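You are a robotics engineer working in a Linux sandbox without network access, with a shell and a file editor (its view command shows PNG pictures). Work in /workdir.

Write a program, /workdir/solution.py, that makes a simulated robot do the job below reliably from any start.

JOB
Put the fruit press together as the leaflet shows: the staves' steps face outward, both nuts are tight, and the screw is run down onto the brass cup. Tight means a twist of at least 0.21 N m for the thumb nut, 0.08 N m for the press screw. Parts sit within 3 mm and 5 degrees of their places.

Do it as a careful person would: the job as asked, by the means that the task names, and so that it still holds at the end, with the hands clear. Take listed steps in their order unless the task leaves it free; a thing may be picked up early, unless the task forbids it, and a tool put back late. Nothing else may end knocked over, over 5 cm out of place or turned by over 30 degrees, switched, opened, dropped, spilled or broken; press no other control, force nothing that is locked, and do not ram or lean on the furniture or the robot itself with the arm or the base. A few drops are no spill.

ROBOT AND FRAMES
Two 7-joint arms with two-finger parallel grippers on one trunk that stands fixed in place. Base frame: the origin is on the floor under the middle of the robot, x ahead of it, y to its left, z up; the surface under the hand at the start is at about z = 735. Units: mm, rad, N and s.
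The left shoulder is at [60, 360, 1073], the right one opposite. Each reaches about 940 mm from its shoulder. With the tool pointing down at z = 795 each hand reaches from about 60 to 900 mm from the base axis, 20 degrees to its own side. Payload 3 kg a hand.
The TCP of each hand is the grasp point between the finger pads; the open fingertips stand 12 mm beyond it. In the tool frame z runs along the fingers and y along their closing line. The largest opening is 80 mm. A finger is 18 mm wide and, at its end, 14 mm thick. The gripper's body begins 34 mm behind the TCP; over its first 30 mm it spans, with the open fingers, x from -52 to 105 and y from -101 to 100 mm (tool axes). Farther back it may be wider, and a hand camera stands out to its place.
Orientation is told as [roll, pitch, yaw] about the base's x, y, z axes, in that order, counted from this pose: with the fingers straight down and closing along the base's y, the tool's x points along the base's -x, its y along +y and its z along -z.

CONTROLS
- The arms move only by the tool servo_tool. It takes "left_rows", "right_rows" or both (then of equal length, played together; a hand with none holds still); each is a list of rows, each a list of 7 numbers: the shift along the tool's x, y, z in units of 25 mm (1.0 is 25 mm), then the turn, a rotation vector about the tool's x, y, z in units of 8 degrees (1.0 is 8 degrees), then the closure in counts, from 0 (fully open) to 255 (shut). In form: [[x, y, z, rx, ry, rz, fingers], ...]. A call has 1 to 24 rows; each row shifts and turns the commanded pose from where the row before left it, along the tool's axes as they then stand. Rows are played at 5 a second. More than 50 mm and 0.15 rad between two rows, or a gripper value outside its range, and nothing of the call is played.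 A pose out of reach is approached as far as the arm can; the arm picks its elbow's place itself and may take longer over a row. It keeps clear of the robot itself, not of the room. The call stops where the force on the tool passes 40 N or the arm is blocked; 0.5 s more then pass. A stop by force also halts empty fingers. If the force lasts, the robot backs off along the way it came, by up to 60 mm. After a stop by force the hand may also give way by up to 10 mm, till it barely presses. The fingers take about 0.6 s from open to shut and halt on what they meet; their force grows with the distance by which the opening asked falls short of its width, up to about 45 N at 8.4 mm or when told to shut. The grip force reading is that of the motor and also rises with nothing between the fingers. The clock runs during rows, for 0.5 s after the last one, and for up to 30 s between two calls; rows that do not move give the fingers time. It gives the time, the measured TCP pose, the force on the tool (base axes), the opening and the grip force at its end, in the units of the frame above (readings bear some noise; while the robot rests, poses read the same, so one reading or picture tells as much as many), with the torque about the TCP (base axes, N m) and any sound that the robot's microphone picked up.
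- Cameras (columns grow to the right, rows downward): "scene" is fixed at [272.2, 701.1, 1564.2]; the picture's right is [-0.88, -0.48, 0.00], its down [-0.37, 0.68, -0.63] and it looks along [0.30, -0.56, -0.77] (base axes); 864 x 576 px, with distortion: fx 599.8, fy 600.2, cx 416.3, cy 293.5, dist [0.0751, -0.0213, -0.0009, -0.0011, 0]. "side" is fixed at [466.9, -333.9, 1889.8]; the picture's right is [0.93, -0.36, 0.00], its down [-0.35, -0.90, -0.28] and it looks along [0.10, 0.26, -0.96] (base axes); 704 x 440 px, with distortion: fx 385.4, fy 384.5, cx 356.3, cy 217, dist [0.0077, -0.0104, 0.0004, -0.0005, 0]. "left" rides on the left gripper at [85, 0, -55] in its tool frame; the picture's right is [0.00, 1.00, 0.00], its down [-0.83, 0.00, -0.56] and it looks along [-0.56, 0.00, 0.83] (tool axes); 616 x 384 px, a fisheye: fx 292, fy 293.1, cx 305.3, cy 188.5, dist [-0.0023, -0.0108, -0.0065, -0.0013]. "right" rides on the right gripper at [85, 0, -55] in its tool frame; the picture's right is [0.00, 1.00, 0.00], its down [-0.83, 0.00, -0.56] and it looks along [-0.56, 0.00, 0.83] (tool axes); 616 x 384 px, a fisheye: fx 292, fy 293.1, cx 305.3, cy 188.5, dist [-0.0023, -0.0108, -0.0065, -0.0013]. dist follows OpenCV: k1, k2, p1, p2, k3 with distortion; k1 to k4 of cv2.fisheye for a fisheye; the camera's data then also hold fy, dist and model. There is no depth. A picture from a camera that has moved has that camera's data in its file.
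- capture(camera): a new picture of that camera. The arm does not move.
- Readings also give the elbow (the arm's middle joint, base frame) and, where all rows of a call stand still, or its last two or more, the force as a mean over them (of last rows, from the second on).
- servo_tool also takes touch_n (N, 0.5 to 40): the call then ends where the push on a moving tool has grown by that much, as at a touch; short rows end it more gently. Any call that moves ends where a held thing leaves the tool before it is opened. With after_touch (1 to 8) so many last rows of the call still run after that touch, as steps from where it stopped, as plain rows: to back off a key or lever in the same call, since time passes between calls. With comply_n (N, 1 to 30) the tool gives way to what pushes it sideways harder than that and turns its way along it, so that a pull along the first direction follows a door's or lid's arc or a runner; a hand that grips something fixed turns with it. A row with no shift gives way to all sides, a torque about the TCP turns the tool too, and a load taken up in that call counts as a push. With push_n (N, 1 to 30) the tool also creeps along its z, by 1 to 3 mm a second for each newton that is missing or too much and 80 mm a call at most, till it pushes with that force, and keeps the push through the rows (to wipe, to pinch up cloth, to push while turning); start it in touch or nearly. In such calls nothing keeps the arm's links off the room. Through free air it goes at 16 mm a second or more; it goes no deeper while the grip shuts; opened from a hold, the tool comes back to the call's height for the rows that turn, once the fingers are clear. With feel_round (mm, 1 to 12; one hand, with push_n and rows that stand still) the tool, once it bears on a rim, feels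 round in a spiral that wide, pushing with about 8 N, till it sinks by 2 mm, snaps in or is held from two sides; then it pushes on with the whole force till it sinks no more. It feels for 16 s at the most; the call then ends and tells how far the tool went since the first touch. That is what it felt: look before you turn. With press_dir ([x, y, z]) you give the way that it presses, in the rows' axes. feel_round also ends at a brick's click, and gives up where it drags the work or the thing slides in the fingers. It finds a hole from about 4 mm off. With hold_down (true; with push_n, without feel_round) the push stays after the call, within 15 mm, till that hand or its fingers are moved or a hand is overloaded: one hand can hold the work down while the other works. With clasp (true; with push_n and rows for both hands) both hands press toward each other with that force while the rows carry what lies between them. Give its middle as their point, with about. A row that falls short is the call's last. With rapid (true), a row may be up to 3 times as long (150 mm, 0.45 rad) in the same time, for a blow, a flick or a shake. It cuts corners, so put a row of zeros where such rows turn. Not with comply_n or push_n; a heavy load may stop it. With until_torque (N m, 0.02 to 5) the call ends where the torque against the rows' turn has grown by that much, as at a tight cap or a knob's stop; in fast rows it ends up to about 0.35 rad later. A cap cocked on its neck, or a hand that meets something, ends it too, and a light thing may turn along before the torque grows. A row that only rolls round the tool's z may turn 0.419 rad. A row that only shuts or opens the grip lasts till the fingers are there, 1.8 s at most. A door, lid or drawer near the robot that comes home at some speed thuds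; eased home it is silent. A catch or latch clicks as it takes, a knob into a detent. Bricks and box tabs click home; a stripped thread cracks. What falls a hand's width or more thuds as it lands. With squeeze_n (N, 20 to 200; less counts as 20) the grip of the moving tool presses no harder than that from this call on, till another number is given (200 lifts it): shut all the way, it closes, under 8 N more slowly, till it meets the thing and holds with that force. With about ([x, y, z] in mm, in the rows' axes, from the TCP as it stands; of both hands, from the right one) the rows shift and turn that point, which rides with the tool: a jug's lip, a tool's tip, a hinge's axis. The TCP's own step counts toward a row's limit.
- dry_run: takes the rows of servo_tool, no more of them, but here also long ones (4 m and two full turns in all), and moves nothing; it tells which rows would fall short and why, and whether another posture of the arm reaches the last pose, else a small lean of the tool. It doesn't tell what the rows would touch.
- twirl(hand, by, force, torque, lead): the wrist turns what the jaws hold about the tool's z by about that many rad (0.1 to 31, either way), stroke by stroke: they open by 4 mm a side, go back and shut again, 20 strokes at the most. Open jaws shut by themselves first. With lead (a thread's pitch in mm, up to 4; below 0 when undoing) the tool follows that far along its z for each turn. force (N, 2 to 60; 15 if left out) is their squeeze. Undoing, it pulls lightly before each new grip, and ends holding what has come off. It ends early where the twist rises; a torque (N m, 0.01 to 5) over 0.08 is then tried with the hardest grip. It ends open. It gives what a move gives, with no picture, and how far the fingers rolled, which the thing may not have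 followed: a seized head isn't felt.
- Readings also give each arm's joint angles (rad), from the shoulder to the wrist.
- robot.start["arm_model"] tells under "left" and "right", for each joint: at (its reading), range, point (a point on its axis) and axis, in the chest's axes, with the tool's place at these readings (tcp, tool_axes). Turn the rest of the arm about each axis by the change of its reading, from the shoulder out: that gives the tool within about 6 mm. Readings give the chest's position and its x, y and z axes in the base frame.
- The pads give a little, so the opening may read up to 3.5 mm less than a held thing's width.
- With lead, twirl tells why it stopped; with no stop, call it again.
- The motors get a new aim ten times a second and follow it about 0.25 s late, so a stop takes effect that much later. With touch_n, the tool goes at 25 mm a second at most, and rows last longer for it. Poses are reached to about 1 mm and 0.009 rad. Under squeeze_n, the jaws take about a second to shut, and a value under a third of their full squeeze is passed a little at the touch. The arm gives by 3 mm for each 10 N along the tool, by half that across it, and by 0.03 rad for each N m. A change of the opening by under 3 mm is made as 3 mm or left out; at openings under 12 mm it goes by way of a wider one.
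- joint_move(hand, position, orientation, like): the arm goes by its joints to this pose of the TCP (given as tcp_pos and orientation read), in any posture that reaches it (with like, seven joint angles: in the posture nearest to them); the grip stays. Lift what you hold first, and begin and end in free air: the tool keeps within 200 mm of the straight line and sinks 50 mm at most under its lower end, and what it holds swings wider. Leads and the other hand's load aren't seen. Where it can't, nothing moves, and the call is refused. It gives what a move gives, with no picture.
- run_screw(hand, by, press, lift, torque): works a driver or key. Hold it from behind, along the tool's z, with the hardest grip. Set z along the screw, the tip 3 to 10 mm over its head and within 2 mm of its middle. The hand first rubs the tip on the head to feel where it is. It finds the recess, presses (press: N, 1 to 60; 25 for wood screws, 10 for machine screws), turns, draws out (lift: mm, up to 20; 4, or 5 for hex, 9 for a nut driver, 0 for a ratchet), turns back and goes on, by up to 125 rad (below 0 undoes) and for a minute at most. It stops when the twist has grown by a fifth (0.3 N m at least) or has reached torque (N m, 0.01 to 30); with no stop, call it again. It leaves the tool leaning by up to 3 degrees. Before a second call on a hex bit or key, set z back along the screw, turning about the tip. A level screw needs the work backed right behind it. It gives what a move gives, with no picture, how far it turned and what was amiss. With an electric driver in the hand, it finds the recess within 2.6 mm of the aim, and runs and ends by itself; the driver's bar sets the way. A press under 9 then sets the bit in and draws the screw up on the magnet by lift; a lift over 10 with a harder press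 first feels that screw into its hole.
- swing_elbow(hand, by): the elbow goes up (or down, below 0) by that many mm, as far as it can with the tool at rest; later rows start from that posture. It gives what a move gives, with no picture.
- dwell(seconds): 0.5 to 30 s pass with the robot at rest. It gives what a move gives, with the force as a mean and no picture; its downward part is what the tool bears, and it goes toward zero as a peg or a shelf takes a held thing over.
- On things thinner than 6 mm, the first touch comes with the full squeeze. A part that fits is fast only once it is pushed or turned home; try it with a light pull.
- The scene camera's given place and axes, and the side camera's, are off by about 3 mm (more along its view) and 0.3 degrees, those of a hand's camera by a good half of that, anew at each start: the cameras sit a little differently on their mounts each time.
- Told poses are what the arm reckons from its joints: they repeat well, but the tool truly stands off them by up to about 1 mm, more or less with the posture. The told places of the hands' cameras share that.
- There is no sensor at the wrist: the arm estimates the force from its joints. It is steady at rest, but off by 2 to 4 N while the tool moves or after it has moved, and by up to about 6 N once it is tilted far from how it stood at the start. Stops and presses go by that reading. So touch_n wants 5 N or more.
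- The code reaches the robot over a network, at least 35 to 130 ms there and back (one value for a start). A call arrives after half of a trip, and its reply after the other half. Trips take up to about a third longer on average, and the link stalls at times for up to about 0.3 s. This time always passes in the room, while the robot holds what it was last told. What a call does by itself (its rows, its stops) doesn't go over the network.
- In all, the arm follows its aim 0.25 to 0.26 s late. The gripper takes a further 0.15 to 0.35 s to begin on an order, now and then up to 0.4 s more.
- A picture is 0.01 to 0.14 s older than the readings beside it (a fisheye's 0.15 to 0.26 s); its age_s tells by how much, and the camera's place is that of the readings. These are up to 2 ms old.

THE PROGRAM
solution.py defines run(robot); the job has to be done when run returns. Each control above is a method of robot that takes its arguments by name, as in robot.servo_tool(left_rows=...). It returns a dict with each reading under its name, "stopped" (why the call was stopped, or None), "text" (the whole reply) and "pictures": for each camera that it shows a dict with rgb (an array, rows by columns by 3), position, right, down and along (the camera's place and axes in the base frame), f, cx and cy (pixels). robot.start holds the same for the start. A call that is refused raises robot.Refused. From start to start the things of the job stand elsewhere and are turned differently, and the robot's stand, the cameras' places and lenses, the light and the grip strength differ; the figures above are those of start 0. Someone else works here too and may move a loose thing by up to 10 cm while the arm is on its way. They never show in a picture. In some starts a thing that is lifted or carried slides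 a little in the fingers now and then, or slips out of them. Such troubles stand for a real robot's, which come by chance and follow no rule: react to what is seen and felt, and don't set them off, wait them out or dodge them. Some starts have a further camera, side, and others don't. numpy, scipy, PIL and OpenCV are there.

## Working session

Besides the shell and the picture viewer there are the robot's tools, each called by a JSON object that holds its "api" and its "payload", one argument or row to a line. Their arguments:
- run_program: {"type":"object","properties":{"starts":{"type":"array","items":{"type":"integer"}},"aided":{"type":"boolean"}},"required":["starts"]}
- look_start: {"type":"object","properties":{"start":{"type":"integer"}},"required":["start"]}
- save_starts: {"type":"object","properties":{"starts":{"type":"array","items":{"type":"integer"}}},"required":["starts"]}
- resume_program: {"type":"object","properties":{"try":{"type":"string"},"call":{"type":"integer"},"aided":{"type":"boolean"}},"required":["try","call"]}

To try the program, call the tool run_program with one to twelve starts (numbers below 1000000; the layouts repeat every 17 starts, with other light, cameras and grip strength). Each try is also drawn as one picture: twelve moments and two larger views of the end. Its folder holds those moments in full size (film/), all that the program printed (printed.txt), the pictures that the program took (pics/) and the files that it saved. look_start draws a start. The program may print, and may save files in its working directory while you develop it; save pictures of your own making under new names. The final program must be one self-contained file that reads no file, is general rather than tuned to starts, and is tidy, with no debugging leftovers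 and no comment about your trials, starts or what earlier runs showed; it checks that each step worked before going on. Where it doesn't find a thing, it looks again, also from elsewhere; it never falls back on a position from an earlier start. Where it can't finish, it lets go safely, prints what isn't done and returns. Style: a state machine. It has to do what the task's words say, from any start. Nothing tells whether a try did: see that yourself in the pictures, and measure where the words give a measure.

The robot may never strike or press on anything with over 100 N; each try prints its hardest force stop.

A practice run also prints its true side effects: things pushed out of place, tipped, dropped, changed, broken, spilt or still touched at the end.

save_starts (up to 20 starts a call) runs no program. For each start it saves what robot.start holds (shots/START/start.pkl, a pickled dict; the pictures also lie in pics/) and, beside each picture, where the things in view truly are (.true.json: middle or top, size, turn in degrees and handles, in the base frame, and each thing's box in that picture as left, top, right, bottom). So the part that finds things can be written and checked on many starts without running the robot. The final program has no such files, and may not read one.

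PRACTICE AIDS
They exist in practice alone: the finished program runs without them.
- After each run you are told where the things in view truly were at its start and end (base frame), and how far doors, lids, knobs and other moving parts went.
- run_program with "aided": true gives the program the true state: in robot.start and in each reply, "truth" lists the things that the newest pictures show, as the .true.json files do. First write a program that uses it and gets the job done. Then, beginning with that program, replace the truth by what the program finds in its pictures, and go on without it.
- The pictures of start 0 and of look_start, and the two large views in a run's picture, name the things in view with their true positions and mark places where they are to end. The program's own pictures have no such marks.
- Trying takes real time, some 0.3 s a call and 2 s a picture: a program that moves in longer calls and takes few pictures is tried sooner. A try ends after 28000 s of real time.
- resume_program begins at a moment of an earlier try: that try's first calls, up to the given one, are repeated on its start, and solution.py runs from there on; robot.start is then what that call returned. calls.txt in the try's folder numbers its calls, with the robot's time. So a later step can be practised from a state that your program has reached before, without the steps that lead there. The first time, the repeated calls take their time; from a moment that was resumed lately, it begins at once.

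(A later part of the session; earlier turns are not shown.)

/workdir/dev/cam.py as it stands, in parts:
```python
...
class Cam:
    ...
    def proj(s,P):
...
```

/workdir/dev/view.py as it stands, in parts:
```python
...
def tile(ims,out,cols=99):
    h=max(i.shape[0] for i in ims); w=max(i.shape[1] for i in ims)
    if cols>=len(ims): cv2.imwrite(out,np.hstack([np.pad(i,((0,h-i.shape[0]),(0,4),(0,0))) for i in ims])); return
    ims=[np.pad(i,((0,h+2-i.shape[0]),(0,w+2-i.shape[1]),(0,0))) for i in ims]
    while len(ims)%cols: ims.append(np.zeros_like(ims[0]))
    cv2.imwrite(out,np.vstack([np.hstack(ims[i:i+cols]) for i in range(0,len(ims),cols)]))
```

```bash
cd /workdir && ls && ls dev runs | head -100 && cat solution.py && cat dev/cam.py dev/view.py dev/mont.py
```

```text
dev
out
pics
runs
shots
solution.py
start0
dev:
cam.py
f1.py
f2.py
f3.py
f4.py
f5.py
fit.py
leaf.py
list.py
m0r.npy
mont.py
mot.py
t.py
view.py

runs:
002_start0
003_start0
004_start0
005_start0
006_start0
007_start0
008_start0
009_start0
010_start0
011_start0
012_start0
013_start17
013_start18
013_start19
013_start20
013_start21
013_start22
013_start23
013_start24
013_start25
import numpy as np, math
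from scipy.spatial.transform import Rotation as Rot
np.set_printoptions(precision=2,suppress=True,linewidth=200)
R0=np.diag([-1.,1,-1])
def ori(yaw=0,tilt=0,roll=0):
    """yaw about z, then tilt about the closing line (positive lifts the camera), roll about tool x"""
    return Rot.from_euler('z',yaw,degrees=True).as_matrix()@Rot.from_euler('yx',[tilt,roll],degrees=True).as_matrix()@R0
def u(a): return np.array([math.cos(math.radians(a)),math.sin(math.radians(a)),0])
Z=np.array([0,0,1.])
class Arm:
    def __init__(s,robot,h,last,yaw=None):
        s.r=robot; s.h=h; s.last=last; s.g=0; s.p,s.R=s.pose(); s.yaw=0; s.yaw=s.yawof(s.R,yaw if yaw is not None else (-67 if h=='left' else 53))
    def yawof(s,R,near):
        q=Rot.from_matrix(R@R0).as_quat(); a=math.degrees(2*math.atan2(q[2],q[3]))
        return near+(a-near+180)%360-180
    def pose(s):
        return np.array(s.last[s.h+'_tcp_pos'],float), Rot.from_euler('xyz',s.last[s.h+'_orientation']).as_matrix()@R0
    def rows(s,p1,R1,yaw1,step=45,astep=0.14):
        p,R=s.p,s.R
        l0=Rot.from_matrix(R@ori(s.yaw).T).as_rotvec(); l1=Rot.from_matrix(R1@ori(yaw1).T).as_rotvec()
        n=max(1,math.ceil(np.linalg.norm(p1-p)/step),math.ceil(math.hypot(math.radians(yaw1-s.yaw),np.linalg.norm(l1-l0))*1.03/astep))
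        out=[];Ri=R
        for i in range(1,n+1):
            Rn=Rot.from_rotvec(l0+(l1-l0)*i/n).as_matrix()@ori(s.yaw+(yaw1-s.yaw)*i/n)
            out.append([float(v) for v in [*(Ri.T@(p1-p)/n/25),*(np.degrees(Rot.from_matrix(Ri.T@Rn).as_rotvec())/8),s.g]]); Ri=Rn
        s.p,s.R,s.yaw=p1,R1,yaw1
        return out
    def show(s,tag,p1=None,R1=None):
        p,R=s.pose(); rep=s.last; h=s.h
        if p1 is None: p1,R1=s.p,s.R
        print(h[0],tag,'t',rep['time'],'at',np.round(p,1),'err',np.round(p-p1,1),np.round(np.degrees(Rot.from_matrix(R@R1.T).as_rotvec()),1),'F',rep[h+'_wrist_force'],'T',rep[h+'_ft_torque'],'w',rep[h+'_gripper_width'],rep[h+'_grip_force'])
        extra=[l for l in rep['text'].split('\n') if not l.startswith(('left','right','time','chest','stops so'))]
        if extra: print('     ',extra)
    def sync(s):
        s.p,s.R=s.pose(); s.yaw=s.yawof(s.R,s.yaw)
    def play(s,rows,tag='',**kw):
        p1,R1=s.p,s.R
        for i in range(0,len(rows),24):
            rep=s.r.servo_tool(**{s.h+'_rows':rows[i:i+24]},**kw); s.last.update(rep)
            if rep['stopped'] or 'push_n' in kw: s.sync(); break
        if tag is not None: s.show(tag,p1,R1)
        if not rep['stopped'] and 'push_n' not in kw:
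            p,R=s.pose(); s.p=s.p+0.6*(p-s.p); s.R=s.R@Rot.from_rotvec(0.4*Rot.from_matrix(s.R.T@R).as_rotvec()).as_matrix(); s.yaw=s.yawof(s.R,s.yaw)
        return rep
    def tool(s,name,**kw):
        rep=getattr(s.r,name)(hand=s.h,**kw); s.last.update(rep); s.sync(); s.show(name); return rep
    def seg(s,p1,R1=None,near=None,step=45,astep=0.14):
        if R1 is None: R1=getattr(s,'Rw',s.R)
        s.Rw=R1
        return s.rows(np.array(p1,float),R1,s.yawof(R1,s.yaw if near is None else near),step,astep)
    def move(s,p1,R1=None,near=None,step=45,astep=0.14,tag='',**kw):
        return s.play(s.seg(p1,R1,near,step,astep),tag,**kw)
    def still(s,n=1): return [[0,0,0,0,0,0,s.g]]*n
    def grip(s,g,**kw):
        s.g=g; return s.play(s.still(),'grip %d'%g,**kw)
    def dwell(s,t=0.5):
        s.last.update(s.r.dwell(seconds=t)); s.show('dwell')
    def cap(s):
        s.dwell()
        return s.r.capture(camera=s.h)['pictures'][s.h]
    def camto(s,cp,R,**kw):
        return s.move(np.array(cp,float)-R@np.array([85,0,-55.]),R,**kw)
def arms(robot,yl=None,yr=None):
    last=dict(robot.start); return Arm(robot,'left',last,yl),Arm(robot,'right',last,yr)
import pickle
def both(L,R,a,b):
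    ra=L.seg(*a); rb=R.seg(*b); n=max(len(ra),len(rb))+2
    ra+=L.still(n-len(ra)); rb+=R.still(n-len(rb))
    for i in range(0,n,24): L.last.update(L.r.servo_tool(left_rows=ra[i:i+24],right_rows=rb[i:i+24]))
def run(robot):
    L,R=arms(robot); out=[]
    truth=robot.start['truth']
    def cap(A,tag):
        p=robot.capture(camera=A.h)['pictures'][A.h]
        out.append(dict(tag=tag,h=A.h,pic=p,tcp=A.last[A.h+'_tcp_pos'],ori=A.last[A.h+'_orientation'],w=A.last[A.h+'_gripper_width'],q=A.last[A.h+'_joint angles']))
    for x,z,t,yl,yr in [(660,1110,10,430,-150),(440,1130,15,430,-150),(440,1130,15,150,-430),(660,1110,10,150,-430)]:
        both(L,R,([x,yl,z],ori(0,t),0),([x,yr,z],ori(0,t),0)); cap(L,'survey'); cap(R,'survey')
    b=[t for t in (truth['things'] if isinstance(truth,dict) else truth) if t['name']=='press base'][0]
    B=np.array([*b['centre'][:2],798.])-10.5*u(b['yaw']-90)
    both(L,R,([400,560,1130],ori(0),0),([400,-560,1130],ori(0),0))
    for A,s in((L,1),(R,-1)):
        S=np.array([60,360*s,0]); d=(B-S)*[1,1,0]; az=math.degrees(math.atan2(d[1],d[0]))
        for dy,t,w,back in [(0,0,0,90),(0,-20,0,210),(75,0,100,90),(-75,0,160,90),(-s*150,25,200,0)]:
            A.g=w; Rr=ori(az+dy,t)
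            p=B-back*u(az)+Z*190
            if abs(dy)>50 and abs(dy)<100: p=p-60*u(az+dy)
            if abs(dy)>100: p=p-30*u(az)
            A.play(A.seg(p,Rr,az+dy)+A.still(3),tag=''); cap(A,'cal')
        A.g=0; A.move([400,560*s,1130],ori(0),0,tag=None)
    pickle.dump(dict(views=out,truth=truth,B=B),open('data.pkl','wb'))
import numpy as np, cv2, json, pickle
def loadpic(path):
    d=json.load(open(path.replace('.png','.json')))
    d={k:(np.array(v) if isinstance(v,list) else v) for k,v in d.items()}
    d['rgb']=cv2.imread(path)[:,:,::-1].copy()
    return d
class Cam:
    def __init__(s,p):
        s.p=p; s.rgb=p['rgb']; s.o=np.array(p['position'],float)
        R=np.array([p['right'],p['down'],p['along']],float); u,_,v=np.linalg.svd(R); s.R=u@v
        s.f=np.array([p['f'],p.get('fy',p['f'])]); s.c=np.array([p['cx'],p['cy']]); s.k=np.array(p['dist']); s.fish=p['model']=='fisheye'
    def proj(s,P):
        q=(np.asarray(P,float)-s.o)@s.R.T
        if s.fish:
            r=np.hypot(q[...,0],q[...,1])+1e-12; t=np.arctan2(r,q[...,2]); t2=t*t; k=s.k
            d=t*(1+t2*(k[0]+t2*(k[1]+t2*(k[2]+t2*k[3]))))
            return q[...,:2]*(d/r)[...,None]*s.f+s.c
        x=q[...,0]/q[...,2]; y=q[...,1]/q[...,2]; r2=x*x+y*y; k=s.k
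        g=1+r2*(k[0]+r2*(k[1]+r2*k[4]))
        return np.stack([x*g+2*k[2]*x*y+k[3]*(r2+2*x*x), y*g+k[2]*(r2+2*y*y)+2*k[3]*x*y],-1)*s.f+s.c
    def ray(s,uv):
        uv=np.asarray(uv,float); m=(uv-s.c)/s.f
        if s.fish:
            d=np.hypot(m[...,0],m[...,1])+1e-12; t=d.copy(); k=s.k
            for _ in range(10):
                t2=t*t; t=d/(1+t2*(k[0]+t2*(k[1]+t2*(k[2]+t2*k[3]))))
            q=np.concatenate([m*(np.sin(t)/d)[...,None],np.cos(t)[...,None]],-1)
        else:
            u=cv2.undistortPoints(m.reshape(-1,1,2),np.eye(3),s.k).reshape(m.shape)
            q=np.concatenate([u,np.ones(m.shape[:-1]+(1,))],-1); q/=np.linalg.norm(q,axis=-1,keepdims=True)
        return q@s.R
    def onz(s,uv,z):
        d=s.ray(uv); return s.o+d*((z-s.o[2])/d[...,2])[...,None]
def tri(obs):
    A=np.zeros((3,3)); b=np.zeros(3)
    for c,uv in obs:
        d=c.ray(uv); M=np.eye(3)-np.outer(d,d); A+=M; b+=M@c.o
    P=np.linalg.solve(A,b)
    return P,[np.round(c.proj(P)-uv,1) for c,uv in obs]
def C(path): return Cam(loadpic(path))
from cam import *
def crop(c,x0,y0,x1,y1,s=6,pts=None,gain=1.0,grid=True):
    im=c.rgb[:,:,::-1]
    M=np.array([[s,0,-x0*s],[0,s,-y0*s]],float)
    o=cv2.warpAffine(im,M,((x1-x0)*s,(y1-y0)*s),flags=cv2.INTER_CUBIC)
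    if gain!=1: o=np.clip(255*(o/255.)**(1/gain),0,255).astype(np.uint8)
    if grid:
        for x in range((x0+9)//10*10,x1,10): cv2.line(o,((x-x0)*s,0),((x-x0)*s,6),(0,255,0)); x%20==0 and cv2.putText(o,str(x),((x-x0)*s-12,18),0,.4,(0,255,0))
        for y in range((y0+9)//10*10,y1,10): cv2.line(o,(0,(y-y0)*s),(6,(y-y0)*s),(0,255,0)); y%20==0 and cv2.putText(o,str(y),(8,(y-y0)*s+4),0,.4,(0,255,0))
    if pts is not None:
        for u in np.asarray(pts).reshape(-1,2):
            cv2.circle(o,(int(round((u[0]-x0)*s*16)),int(round((u[1]-y0)*s*16))),14,(255,255,0),-1,cv2.LINE_AA,4)
    return o
def plane(c,o,u,v,w,h,s=6,gain=1.0,step=10):
    """rectify picture on the plane o+a*u+b*v, a in w range, b in h range (b up)"""
    A,B=np.meshgrid(np.arange(w[0],w[1],1/s),np.arange(h[1],h[0],-1/s))
    P=np.array(o,float)+A[...,None]*np.array(u,float)+B[...,None]*np.array(v,float)
    uv=c.proj(P).astype(np.float32)
    im=cv2.remap(c.rgb[:,:,::-1].copy(),uv[...,0],uv[...,1],cv2.INTER_CUBIC)
    if gain!=1: im=np.clip(255*(im/255.)**(1/gain),0,255).astype(np.uint8)
    for a in range(-(-int(w[0])//step)*step,int(w[1]),step):
        cv2.putText(im,str(a),(int((a-w[0])*s)-8,12),0,.35,(0,255,0))
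        for b in range(-(-int(h[0])//step)*step,int(h[1]),step):
            cv2.circle(im,(int((a-w[0])*s),int((h[1]-b)*s)),1,(0,255,0),-1)
    for b in range(-(-int(h[0])//step)*step,int(h[1]),step): cv2.putText(im,str(b),(0,int((h[1]-b)*s)+4),0,.35,(0,255,0))
    return im
def tile(ims,out,cols=99):
    h=max(i.shape[0] for i in ims); w=max(i.shape[1] for i in ims)
    if cols>=len(ims): cv2.imwrite(out,np.hstack([np.pad(i,((0,h-i.shape[0]),(0,4),(0,0))) for i in ims])); return
    ims=[np.pad(i,((0,h+2-i.shape[0]),(0,w+2-i.shape[1]),(0,0))) for i in ims]
    while len(ims)%cols: ims.append(np.zeros_like(ims[0]))
    cv2.imwrite(out,np.vstack([np.hstack(ims[i:i+cols]) for i in range(0,len(ims),cols)]))
import cv2,numpy as np,sys
def mont(files,out,cols=3,w=616):
    ims=[]
    for f in files:
        im=cv2.imread(f); im=cv2.resize(im,(w,int(im.shape[0]*w/im.shape[1])),interpolation=cv2.INTER_AREA if w<im.shape[1] else cv2.INTER_CUBIC)
        cv2.putText(im,'/'.join(f.split('/')[-3:]).replace('pics/',''),(4,14),0,0.45,(0,255,255),1); ims.append(im)
    h=max(i.shape[0] for i in ims)
    ims=[np.pad(i,((0,h-i.shape[0]),(0,0),(0,0))) for i in ims]
    while len(ims)%cols: ims.append(np.zeros_like(ims[0]))
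    cv2.imwrite(out,np.vstack([np.hstack(ims[i:i+cols]) for i in range(0,len(ims),cols)]))
if __name__=='__main__':
    mont(sys.argv[4:],sys.argv[1],int(sys.argv[2]),int(sys.argv[3]))
```

```bash
cd /workdir && cat dev/fit.py dev/mot.py dev/f1.py dev/f5.py
```

```text
from view import *
from scipy.spatial.transform import Rotation as Rot
from scipy.ndimage import map_coordinates
import copy
def corrected(c,m):
    d=copy.copy(c); d.o=c.o+c.R.T@m[:3]; d.R=Rot.from_rotvec(np.array(m[3:6])/1000).as_matrix()@c.R; return d
def seg(a,b,n,pol=0,trim=0.12):
    a=np.array(a,float);b=np.array(b,float); t=np.linspace(trim,1-trim,n)[:,None]
    T=(b-a)/np.linalg.norm(b-a)
    return np.hstack([a+t*(b-a),np.tile(T,(n,1)),np.full((n,1),pol)])
def circ(r,z,n=48,pol=0,a0=0,a1=360,c=(0,0)):
    a=np.radians(np.linspace(a0,a1,n,endpoint=False))
    return np.stack([c[0]+r*np.cos(a),c[1]+r*np.sin(a),0*a+z,-np.sin(a),np.cos(a),0*a,0*a+pol],1)
def place(E,x,y,z,yaw):
    R=Rot.from_euler('z',yaw,degrees=True).as_matrix(); F=E.copy()
    F[:,:3]=E[:,:3]@R.T+[x,y,z]; F[:,3:6]=E[:,3:6]@R.T; return F
def handmask(c,uv):
    if not c.fish: return np.ones(len(uv),bool)
    u=np.abs(uv[:,0]-c.c[0]); v=uv[:,1]
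    bad=((v>258)&(u>92)&(u<165+(v-258)*0.9))|(v>380-u*u/1500)
    return ~bad&(np.hypot(uv[:,0]-c.c[0],v-c.c[1])<295)&(v>3)
def search(c,img,E,r,thr=4):
    uv=c.proj(E[:,:3]); t=c.proj(E[:,:3]+0.2*E[:,3:6])-uv; t/=np.linalg.norm(t,axis=1,keepdims=True)+1e-12
    n=np.stack([t[:,1],-t[:,0]],1)
    s=np.arange(-r-1,r+1.01,0.25)
    prof=0
    for w in (-0.7,0,0.7):
        q=uv[:,None]+n[:,None]*s[None,:,None]+t[:,None]*w
        prof=prof+np.stack([map_coordinates(img[...,k],[q[...,1],q[...,0]],order=1,mode='nearest') for k in range(img.shape[2])],-1)/3
    g=(prof[:,4:]-prof[:,:-4]); s=s[2:-2]
    pol=E[:,6]
    m=np.where(pol[:,None]!=0,g[...,0]*pol[:,None],np.linalg.norm(g,axis=-1))
    i=np.argmax((m*np.exp(-0.5*(s/(r*1.2))**2))[:,2:-2],1)+2; k=np.arange(len(i))
    for _ in range(3): i=np.clip(i+(m[k,i+1]>m[k,i])*1-(m[k,i-1]>m[k,i])*1,2,len(s)-3)
    a,b,cc=m[k,i-2],m[k,i],m[k,i+2]
    off=s[i]+np.clip(0.5*(a-cc)/np.minimum(a-2*b+cc,-1e-6),-1,1)*0.5
    ok=(b>thr)&(np.abs(off)<r)&handmask(c,uv)
    return uv+n*off[:,None],n,ok,b
def fit(model,p0,sig,cams,imgs,m0=np.zeros(6),msig=None,radii=(6,4,3,2,2,1.5),verbose=True,vsig=None):
    """model(p,cam)->edges"""
    p0=np.array(p0,float); n=len(p0); nv=len(cams)
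    x0=np.r_[p0,m0,np.zeros(6*nv)]; sg=np.r_[sig,msig if msig is not None else np.zeros(6),np.tile(vsig,nv) if vsig is not None else np.zeros(6*nv)]
    free=np.nonzero(sg>0)[0]; x=x0.copy()
    cc=lambda x,i:corrected(cams[i],x[n:n+6]+x[n+6+6*i:n+12+6*i])
    for r in radii:
        obs=[search(cc(x,i),imgs[i],model(x[:n],cams[i]),r) for i in range(nv)]
        def res(x): return np.concatenate([np.sum((cc(x,i).proj(model(x[:n],cams[i])[:,:3])-o[0])*o[1],1)[o[2]] for i,o in enumerate(obs)])
        for it in range(2):
            e=res(x); J=np.zeros((len(e),len(free)))
            for j,k in enumerate(free):
                y=x.copy(); y[k]+=0.01; J[:,j]=(res(y)-e)/0.01
            d=np.zeros(len(free))
            for _ in range(4):
                w=1/(1+((e+J@d)/(r*0.25))**2)/0.6**2
                H=J.T@(J*w[:,None])+np.diag(1/sg[free]**2)
                d=-np.linalg.solve(H,J.T@(w*e)+(x-x0)[free]/sg[free]**2)
            x[free]+=d
    e=res(x); sd=np.zeros(len(x)); sd[free]=np.sqrt(np.diag(np.linalg.inv(H)))
    if verbose:
        np.set_printoptions(precision=2,suppress=True,linewidth=200)
        print('p',x[:n],'\n sd',sd[:n],'\n m',x[n:n+6],sd[n:n+6],'n',len(e),'med',np.median(np.abs(e)))
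        if vsig is not None: print(x[n+6:].reshape(-1,6))
    return x[:n],x[n:n+6]
def chan(c,w=None):
    im=c.rgb.astype(np.float32)
    if w is not None: im=(im@np.array(w,np.float32))[...,None]
    return cv2.GaussianBlur(im,(0,0),0.6).reshape(im.shape)
import numpy as np, math
from scipy.spatial.transform import Rotation as Rot
np.set_printoptions(precision=2,suppress=True,linewidth=200)
R0=np.diag([-1.,1,-1])
def ori(yaw=0,tilt=0,roll=0):
    """yaw about z, then tilt about the closing line (positive lifts the camera), roll about tool x"""
    return Rot.from_euler('z',yaw,degrees=True).as_matrix()@Rot.from_euler('yx',[tilt,roll],degrees=True).as_matrix()@R0
def u(a): return np.array([math.cos(math.radians(a)),math.sin(math.radians(a)),0])
Z=np.array([0,0,1.])
class Arm:
    def __init__(s,robot,h,last,yaw=None):
        s.r=robot; s.h=h; s.last=last; s.g=0; s.p,s.R=s.pose(); s.yaw=0; s.yaw=s.yawof(s.R,yaw if yaw is not None else (-67 if h=='left' else 53))
    def yawof(s,R,near):
        q=Rot.from_matrix(R@R0).as_quat(); a=math.degrees(2*math.atan2(q[2],q[3]))
        return near+(a-near+180)%360-180
    def pose(s):
        return np.array(s.last[s.h+'_tcp_pos'],float), Rot.from_euler('xyz',s.last[s.h+'_orientation']).as_matrix()@R0
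    def rows(s,p1,R1,yaw1,step=45,astep=0.14):
        p,R=s.p,s.R
        l0=Rot.from_matrix(R@ori(s.yaw).T).as_rotvec(); l1=Rot.from_matrix(R1@ori(yaw1).T).as_rotvec()
        n=max(1,math.ceil(np.linalg.norm(p1-p)/step),math.ceil(math.hypot(math.radians(yaw1-s.yaw),np.linalg.norm(l1-l0))*1.03/astep))
        out=[];Ri=R
        for i in range(1,n+1):
            Rn=Rot.from_rotvec(l0+(l1-l0)*i/n).as_matrix()@ori(s.yaw+(yaw1-s.yaw)*i/n)
            out.append([float(v) for v in [*(Ri.T@(p1-p)/n/25),*(np.degrees(Rot.from_matrix(Ri.T@Rn).as_rotvec())/8),s.g]]); Ri=Rn
        s.p,s.R,s.yaw=p1,R1,yaw1
        return out
    def show(s,tag,p1=None,R1=None):
        p,R=s.pose(); rep=s.last; h=s.h
        if p1 is None: p1,R1=s.p,s.R
        print(h[0],tag,'t',rep['time'],'at',np.round(p,1),'err',np.round(p-p1,1),np.round(np.degrees(Rot.from_matrix(R@R1.T).as_rotvec()),1),'F',rep[h+'_wrist_force'],'T',rep[h+'_ft_torque'],'w',rep[h+'_gripper_width'],rep[h+'_grip_force'])
        extra=[l for l in rep['text'].split('\n') if not l.startswith(('left','right','time','chest','stops so'))]
        if extra: print('     ',extra)
    def sync(s):
        s.p,s.R=s.pose(); s.yaw=s.yawof(s.R,s.yaw)
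    def play(s,rows,tag='',**kw):
        p1,R1=s.p,s.R
        for i in range(0,len(rows),24):
            rep=s.r.servo_tool(**{s.h+'_rows':rows[i:i+24]},**kw); s.last.update(rep)
            if rep['stopped'] or 'push_n' in kw: s.sync(); break
        if tag is not None: s.show(tag,p1,R1)
        if not rep['stopped'] and 'push_n' not in kw:
            p,R=s.pose(); s.p=s.p+0.6*(p-s.p); s.R=s.R@Rot.from_rotvec(0.4*Rot.from_matrix(s.R.T@R).as_rotvec()).as_matrix(); s.yaw=s.yawof(s.R,s.yaw)
        return rep
    def tool(s,name,**kw):
        rep=getattr(s.r,name)(hand=s.h,**kw); s.last.update(rep); s.sync(); s.show(name); return rep
    def seg(s,p1,R1=None,near=None,step=45,astep=0.14):
        if R1 is None: R1=getattr(s,'Rw',s.R)
        s.Rw=R1
        return s.rows(np.array(p1,float),R1,s.yawof(R1,s.yaw if near is None else near),step,astep)
    def move(s,p1,R1=None,near=None,step=45,astep=0.14,tag='',**kw):
        return s.play(s.seg(p1,R1,near,step,astep),tag,**kw)
    def still(s,n=1): return [[0,0,0,0,0,0,s.g]]*n
    def grip(s,g,**kw):
        s.g=g; return s.play(s.still(),'grip %d'%g,**kw)
    def dwell(s,t=0.5):
        s.last.update(s.r.dwell(seconds=t)); s.show('dwell')
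    def cap(s):
        s.dwell()
        return s.r.capture(camera=s.h)['pictures'][s.h]
    def camto(s,cp,R,**kw):
        return s.move(np.array(cp,float)-R@np.array([85,0,-55.]),R,**kw)
def arms(robot,yl=None,yr=None):
    last=dict(robot.start); return Arm(robot,'left',last,yl),Arm(robot,'right',last,yr)
from fit import *
d='../runs/003_start0/pics/'
cams=[C(d+f'0{i}_right.png') for i in (42,45,47,50,54,56,59)]
def model(p,c):
    x,y,z,yaw,r,w,t=p; E=[]
    q=[(r-t/2,-w/2,0),(r+t/2,-w/2,0),(r+t/2,w/2,0),(r-t/2,w/2,0)]
    e=np.vstack([seg(q[i],q[(i+1)%4],(3,6)[i%2],-1,0.2) for i in range(4)])
    return np.vstack([place(place(e,0,0,0,18+36*k),x,y,z,yaw) for k in range(10)])
imgs=[chan(c,[1,0,0]) for c in cams]
p,m=fit(model,[582,-118,795,-3,55,27,14.5],[5,5,5,3,3,2,2],cams,imgs,msig=[2,2,2,4,4,4],radii=(6,6,4,3,2,2,1.5))
p,m=fit(model,p,[5,5,5,3,3,2,2],cams,imgs,m0=m,msig=[2,2,2,4,4,4],radii=(2,1.5),vsig=[.3,.3,.3,1,1,1])
tile([crop(corrected(c,m),190,40,440,270,4,corrected(c,m).proj(model(p,c)[:,:3])) for c in cams[3:5]],'../out/a.png')
from fit import *
import pickle
R0=np.diag([-1.,1,-1])
def toolcam(c):
    d=copy.copy(c); a=np.radians(34.2); d.o=np.array([85,0,-55.]); d.R=np.array([[0,1,0],[-np.cos(a),0,-np.sin(a)],[-np.sin(a),0,np.cos(a)]]); return d
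def pads(p,w):
    a,t,zt,zb,t2=p; E=[]
    for s in(1,-1):
        y0=s*(w/2+1); y1=s*(w/2+t); y2=s*(w/2+t2)
        E+=[seg((a,y0,zt),(a,y1,zt),6,s),seg((a,y1,zt),(a,y1,zb),8,s),seg((a,y2,zb),(-a,y2,zb),8,s),seg((-a,y2,zb),(-a,y0,zb),5,s,0.2)]
    return np.vstack(E)
import fit as F
F.handmask=lambda c,uv:np.ones(len(uv),bool)
if __name__=='__main__':
    out=[];ms=[]
    P=np.array([8.7,8.2,12,-5.5,7.8])
    cams=[]
    for s in range(17):
        st=pickle.load(open(f'../shots/{s}/start.pkl','rb'))
        for h in('left','right'):
            c=Cam(st['pictures'][h]); R=Rot.from_euler('xyz',st[h+'_orientation']).as_matrix()@R0
            if s<2: print(R.T@(c.o-st[h+'_tcp_pos']), c.R@R)
            cams.append((toolcam(c),st[h+'_gripper_width'],chan(c,[.33,.33,.33])))
    for it in range(3):
        ps=[];ms=[]
        for c,w,img in cams:
            p,m=fit(lambda p,c:pads(p,w),P,[1e-3]*5,[c],[img],msig=[2,2,2,.5,.5,.5],radii=(12,10,6,4,2),verbose=False)
            p,m=fit(lambda p,c:pads(p,w),P,[1,1,1e-3,1,1],[c],[img],m0=m,msig=[2,2,2,.5,.5,.5],radii=(2,1.5),verbose=False)
            ps.append(p);ms.append(m)
        P=np.median(ps,0); print(P,np.std(ps,0)); print(np.mean(ms,0),np.std(ms,0))
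    np.set_printoptions(precision=2,suppress=True)
    print(np.array(ms)[:,:3].reshape(-1,6), [c.f for c,_,_ in cams[::2]],[w for _,w,_ in cams])
    tile([crop(corrected(c,m),140,250,480,350,3,corrected(c,m).proj(pads(P,w)[:,:3]),grid=False) for (c,w,_),m in list(zip(cams,ms))[:12]],'../out/a.png',2)
```

```bash
cd /workdir && ls runs/013_start17 runs/013_start17/pics | head -70; python3 dev/mont.py out/a.png 3 616 $(ls runs/013_start17/pics/*.png | grep -v '000_' | head -12)
```

```text
runs/013_start17:
calls.txt
data.pkl
film
film.png
pics
printed.txt
solution.py

runs/013_start17/pics:
000_left.json
000_left.png
000_right.json
000_right.png
000_scene.json
000_scene.png
000_side.json
000_side.png
002_left.json
002_left.png
003_right.json
003_right.png
005_left.json
005_left.png
006_right.json
006_right.png
009_left.json
009_left.png
010_right.json
010_right.png
012_left.json
012_left.png
013_right.json
013_right.png
017_left.json
017_left.png
020_left.json
020_left.png
022_left.json
022_left.png
025_left.json
025_left.png
027_left.json
027_left.png
032_right.json
032_right.png
035_right.json
035_right.png
037_right.json
037_right.png
040_right.json
040_right.png
044_right.json
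044_right.png
```

View /workdir/out/a.png

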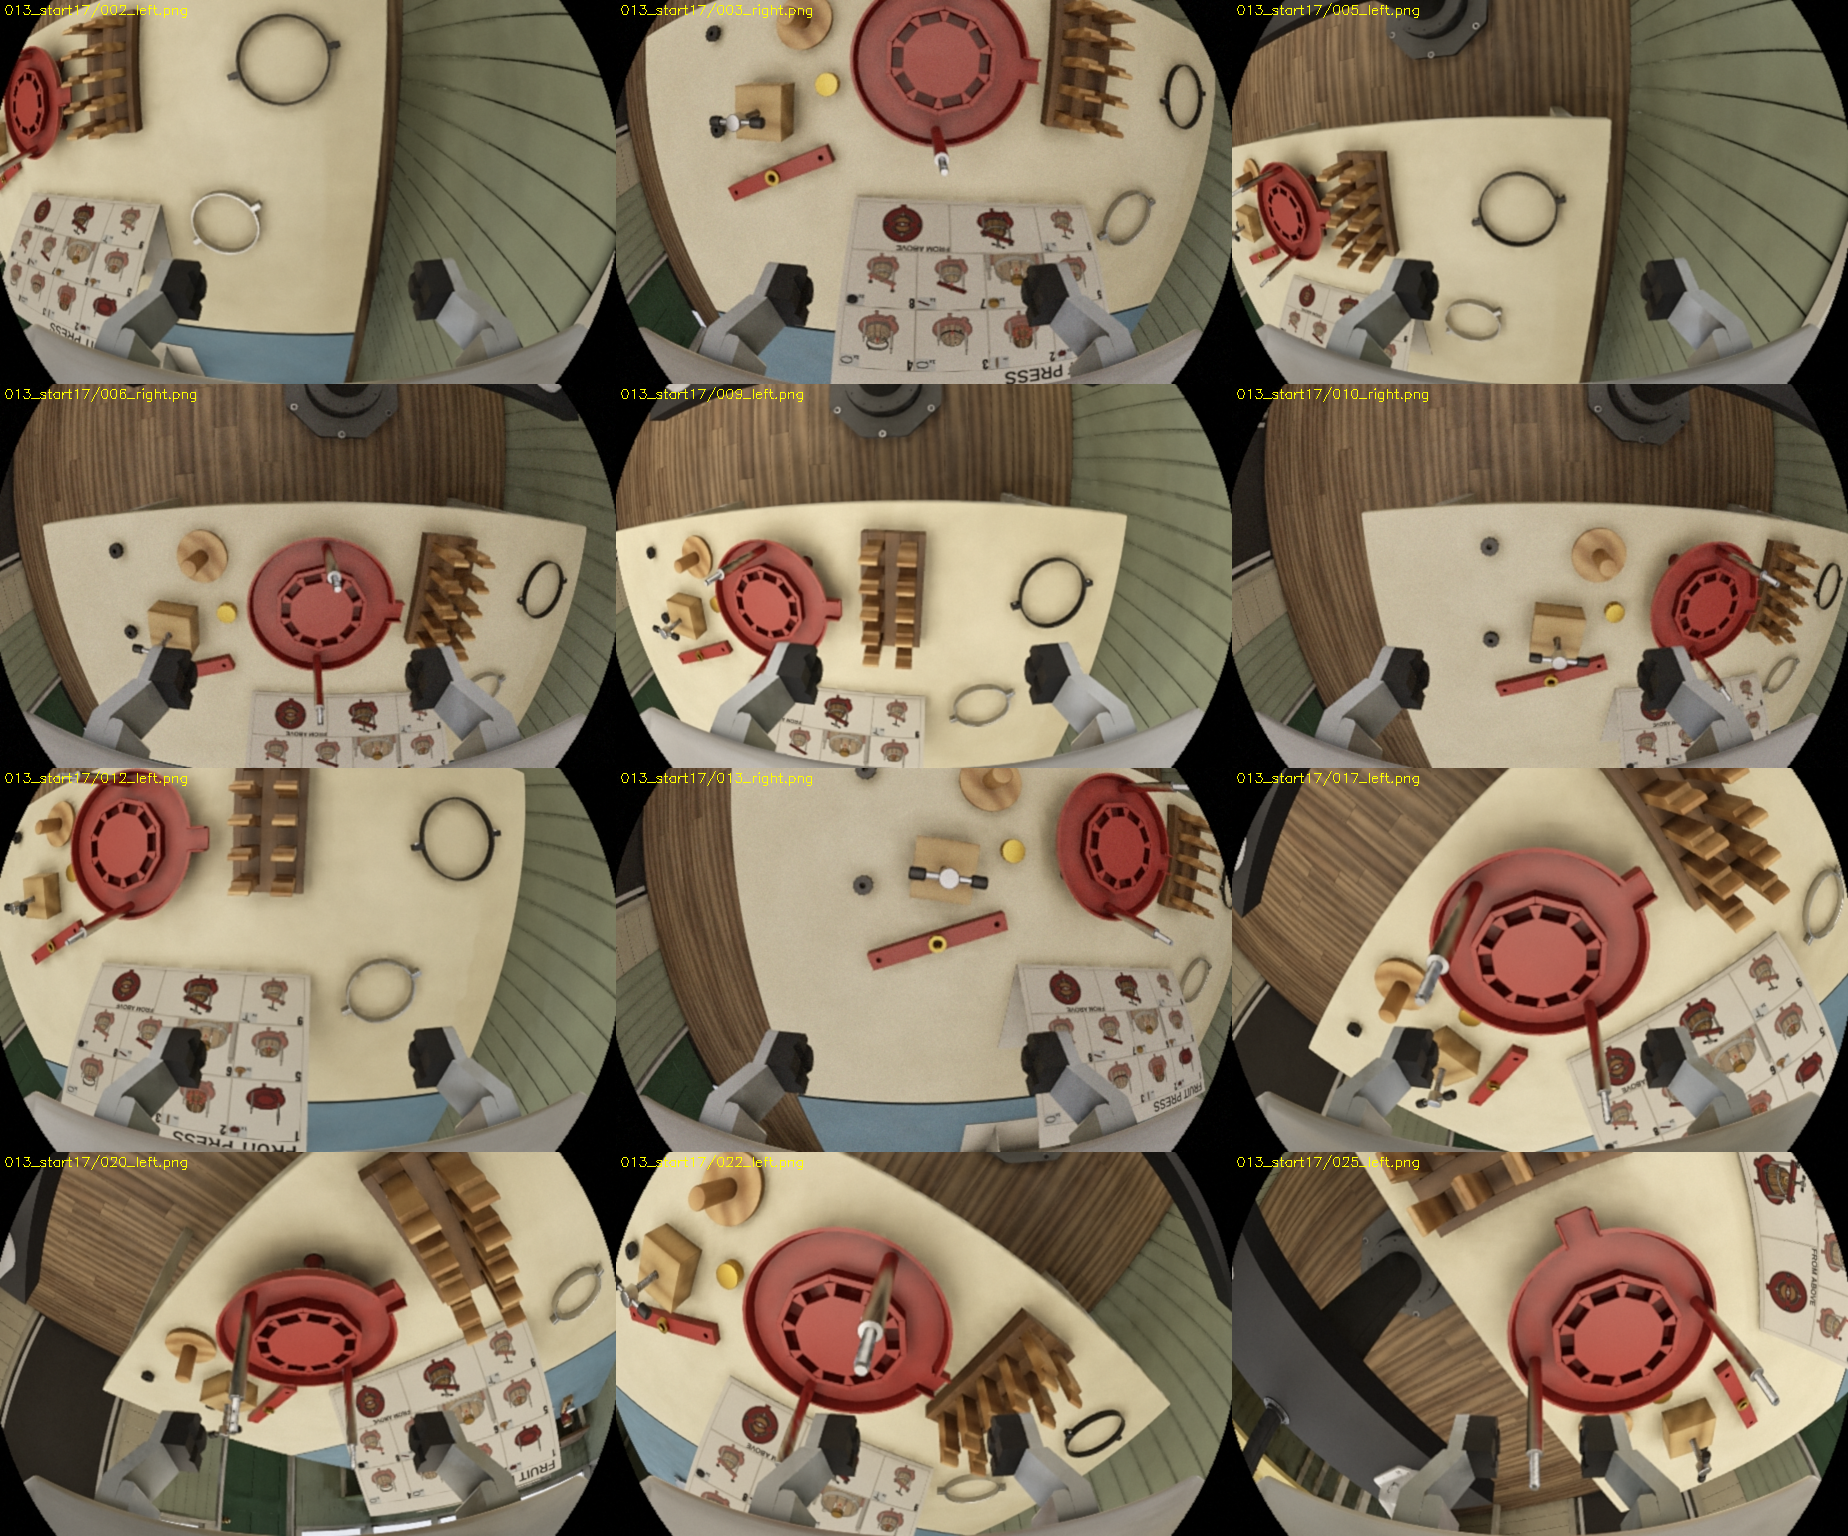

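View /workdir/start0/pics/000_scene.png

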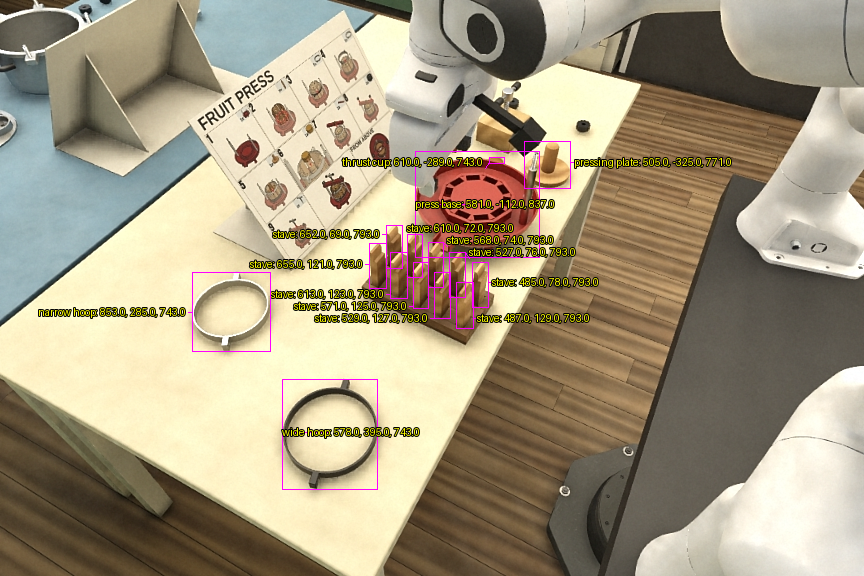

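```bash
cd /workdir && cat > dev/o1.py <<'E'
from view import *
import pickle,sys
ims=[]
for s in range(17,26):
    D=pickle.load(open(f'../runs/013_start{s}/data.pkl','rb'))
    X,Y=np.meshgrid(np.arange(1150,330,-2.),np.arange(700,-700,-2.),indexing='ij')
    P=np.stack([X,Y,0*X+745],-1)
    best=np.full(X.shape,-1.); out=np.zeros(X.shape+(3,),np.uint8)
    for v in D['views']:
        if v['tag']!='survey': continue
        c=Cam(v['pic']); uv=c.proj(P).astype(np.float32)
        im=cv2.remap(c.rgb[:,:,::-1].copy(),uv[...,0],uv[...,1],cv2.INTER_LINEAR)
        u=np.abs(uv[...,0]-c.c[0]); w=uv[...,1]
        ok=(w>2)&(w<380-u*u/1500)&~((w>255)&(u>92)&(u<175+(w-258)*0.9))&(np.hypot(u,w-c.c[1])<295)
        d=c.o-P; q=d[...,2]/np.linalg.norm(d,axis=-1)*ok
        m=q>best; out[m&ok]=im[m&ok]; best=np.maximum(best,q)
    ims.append(out)
tile(ims,'../out/a.png',3)
E
cd dev && python3 o1.py
```

```text
(no output)
```

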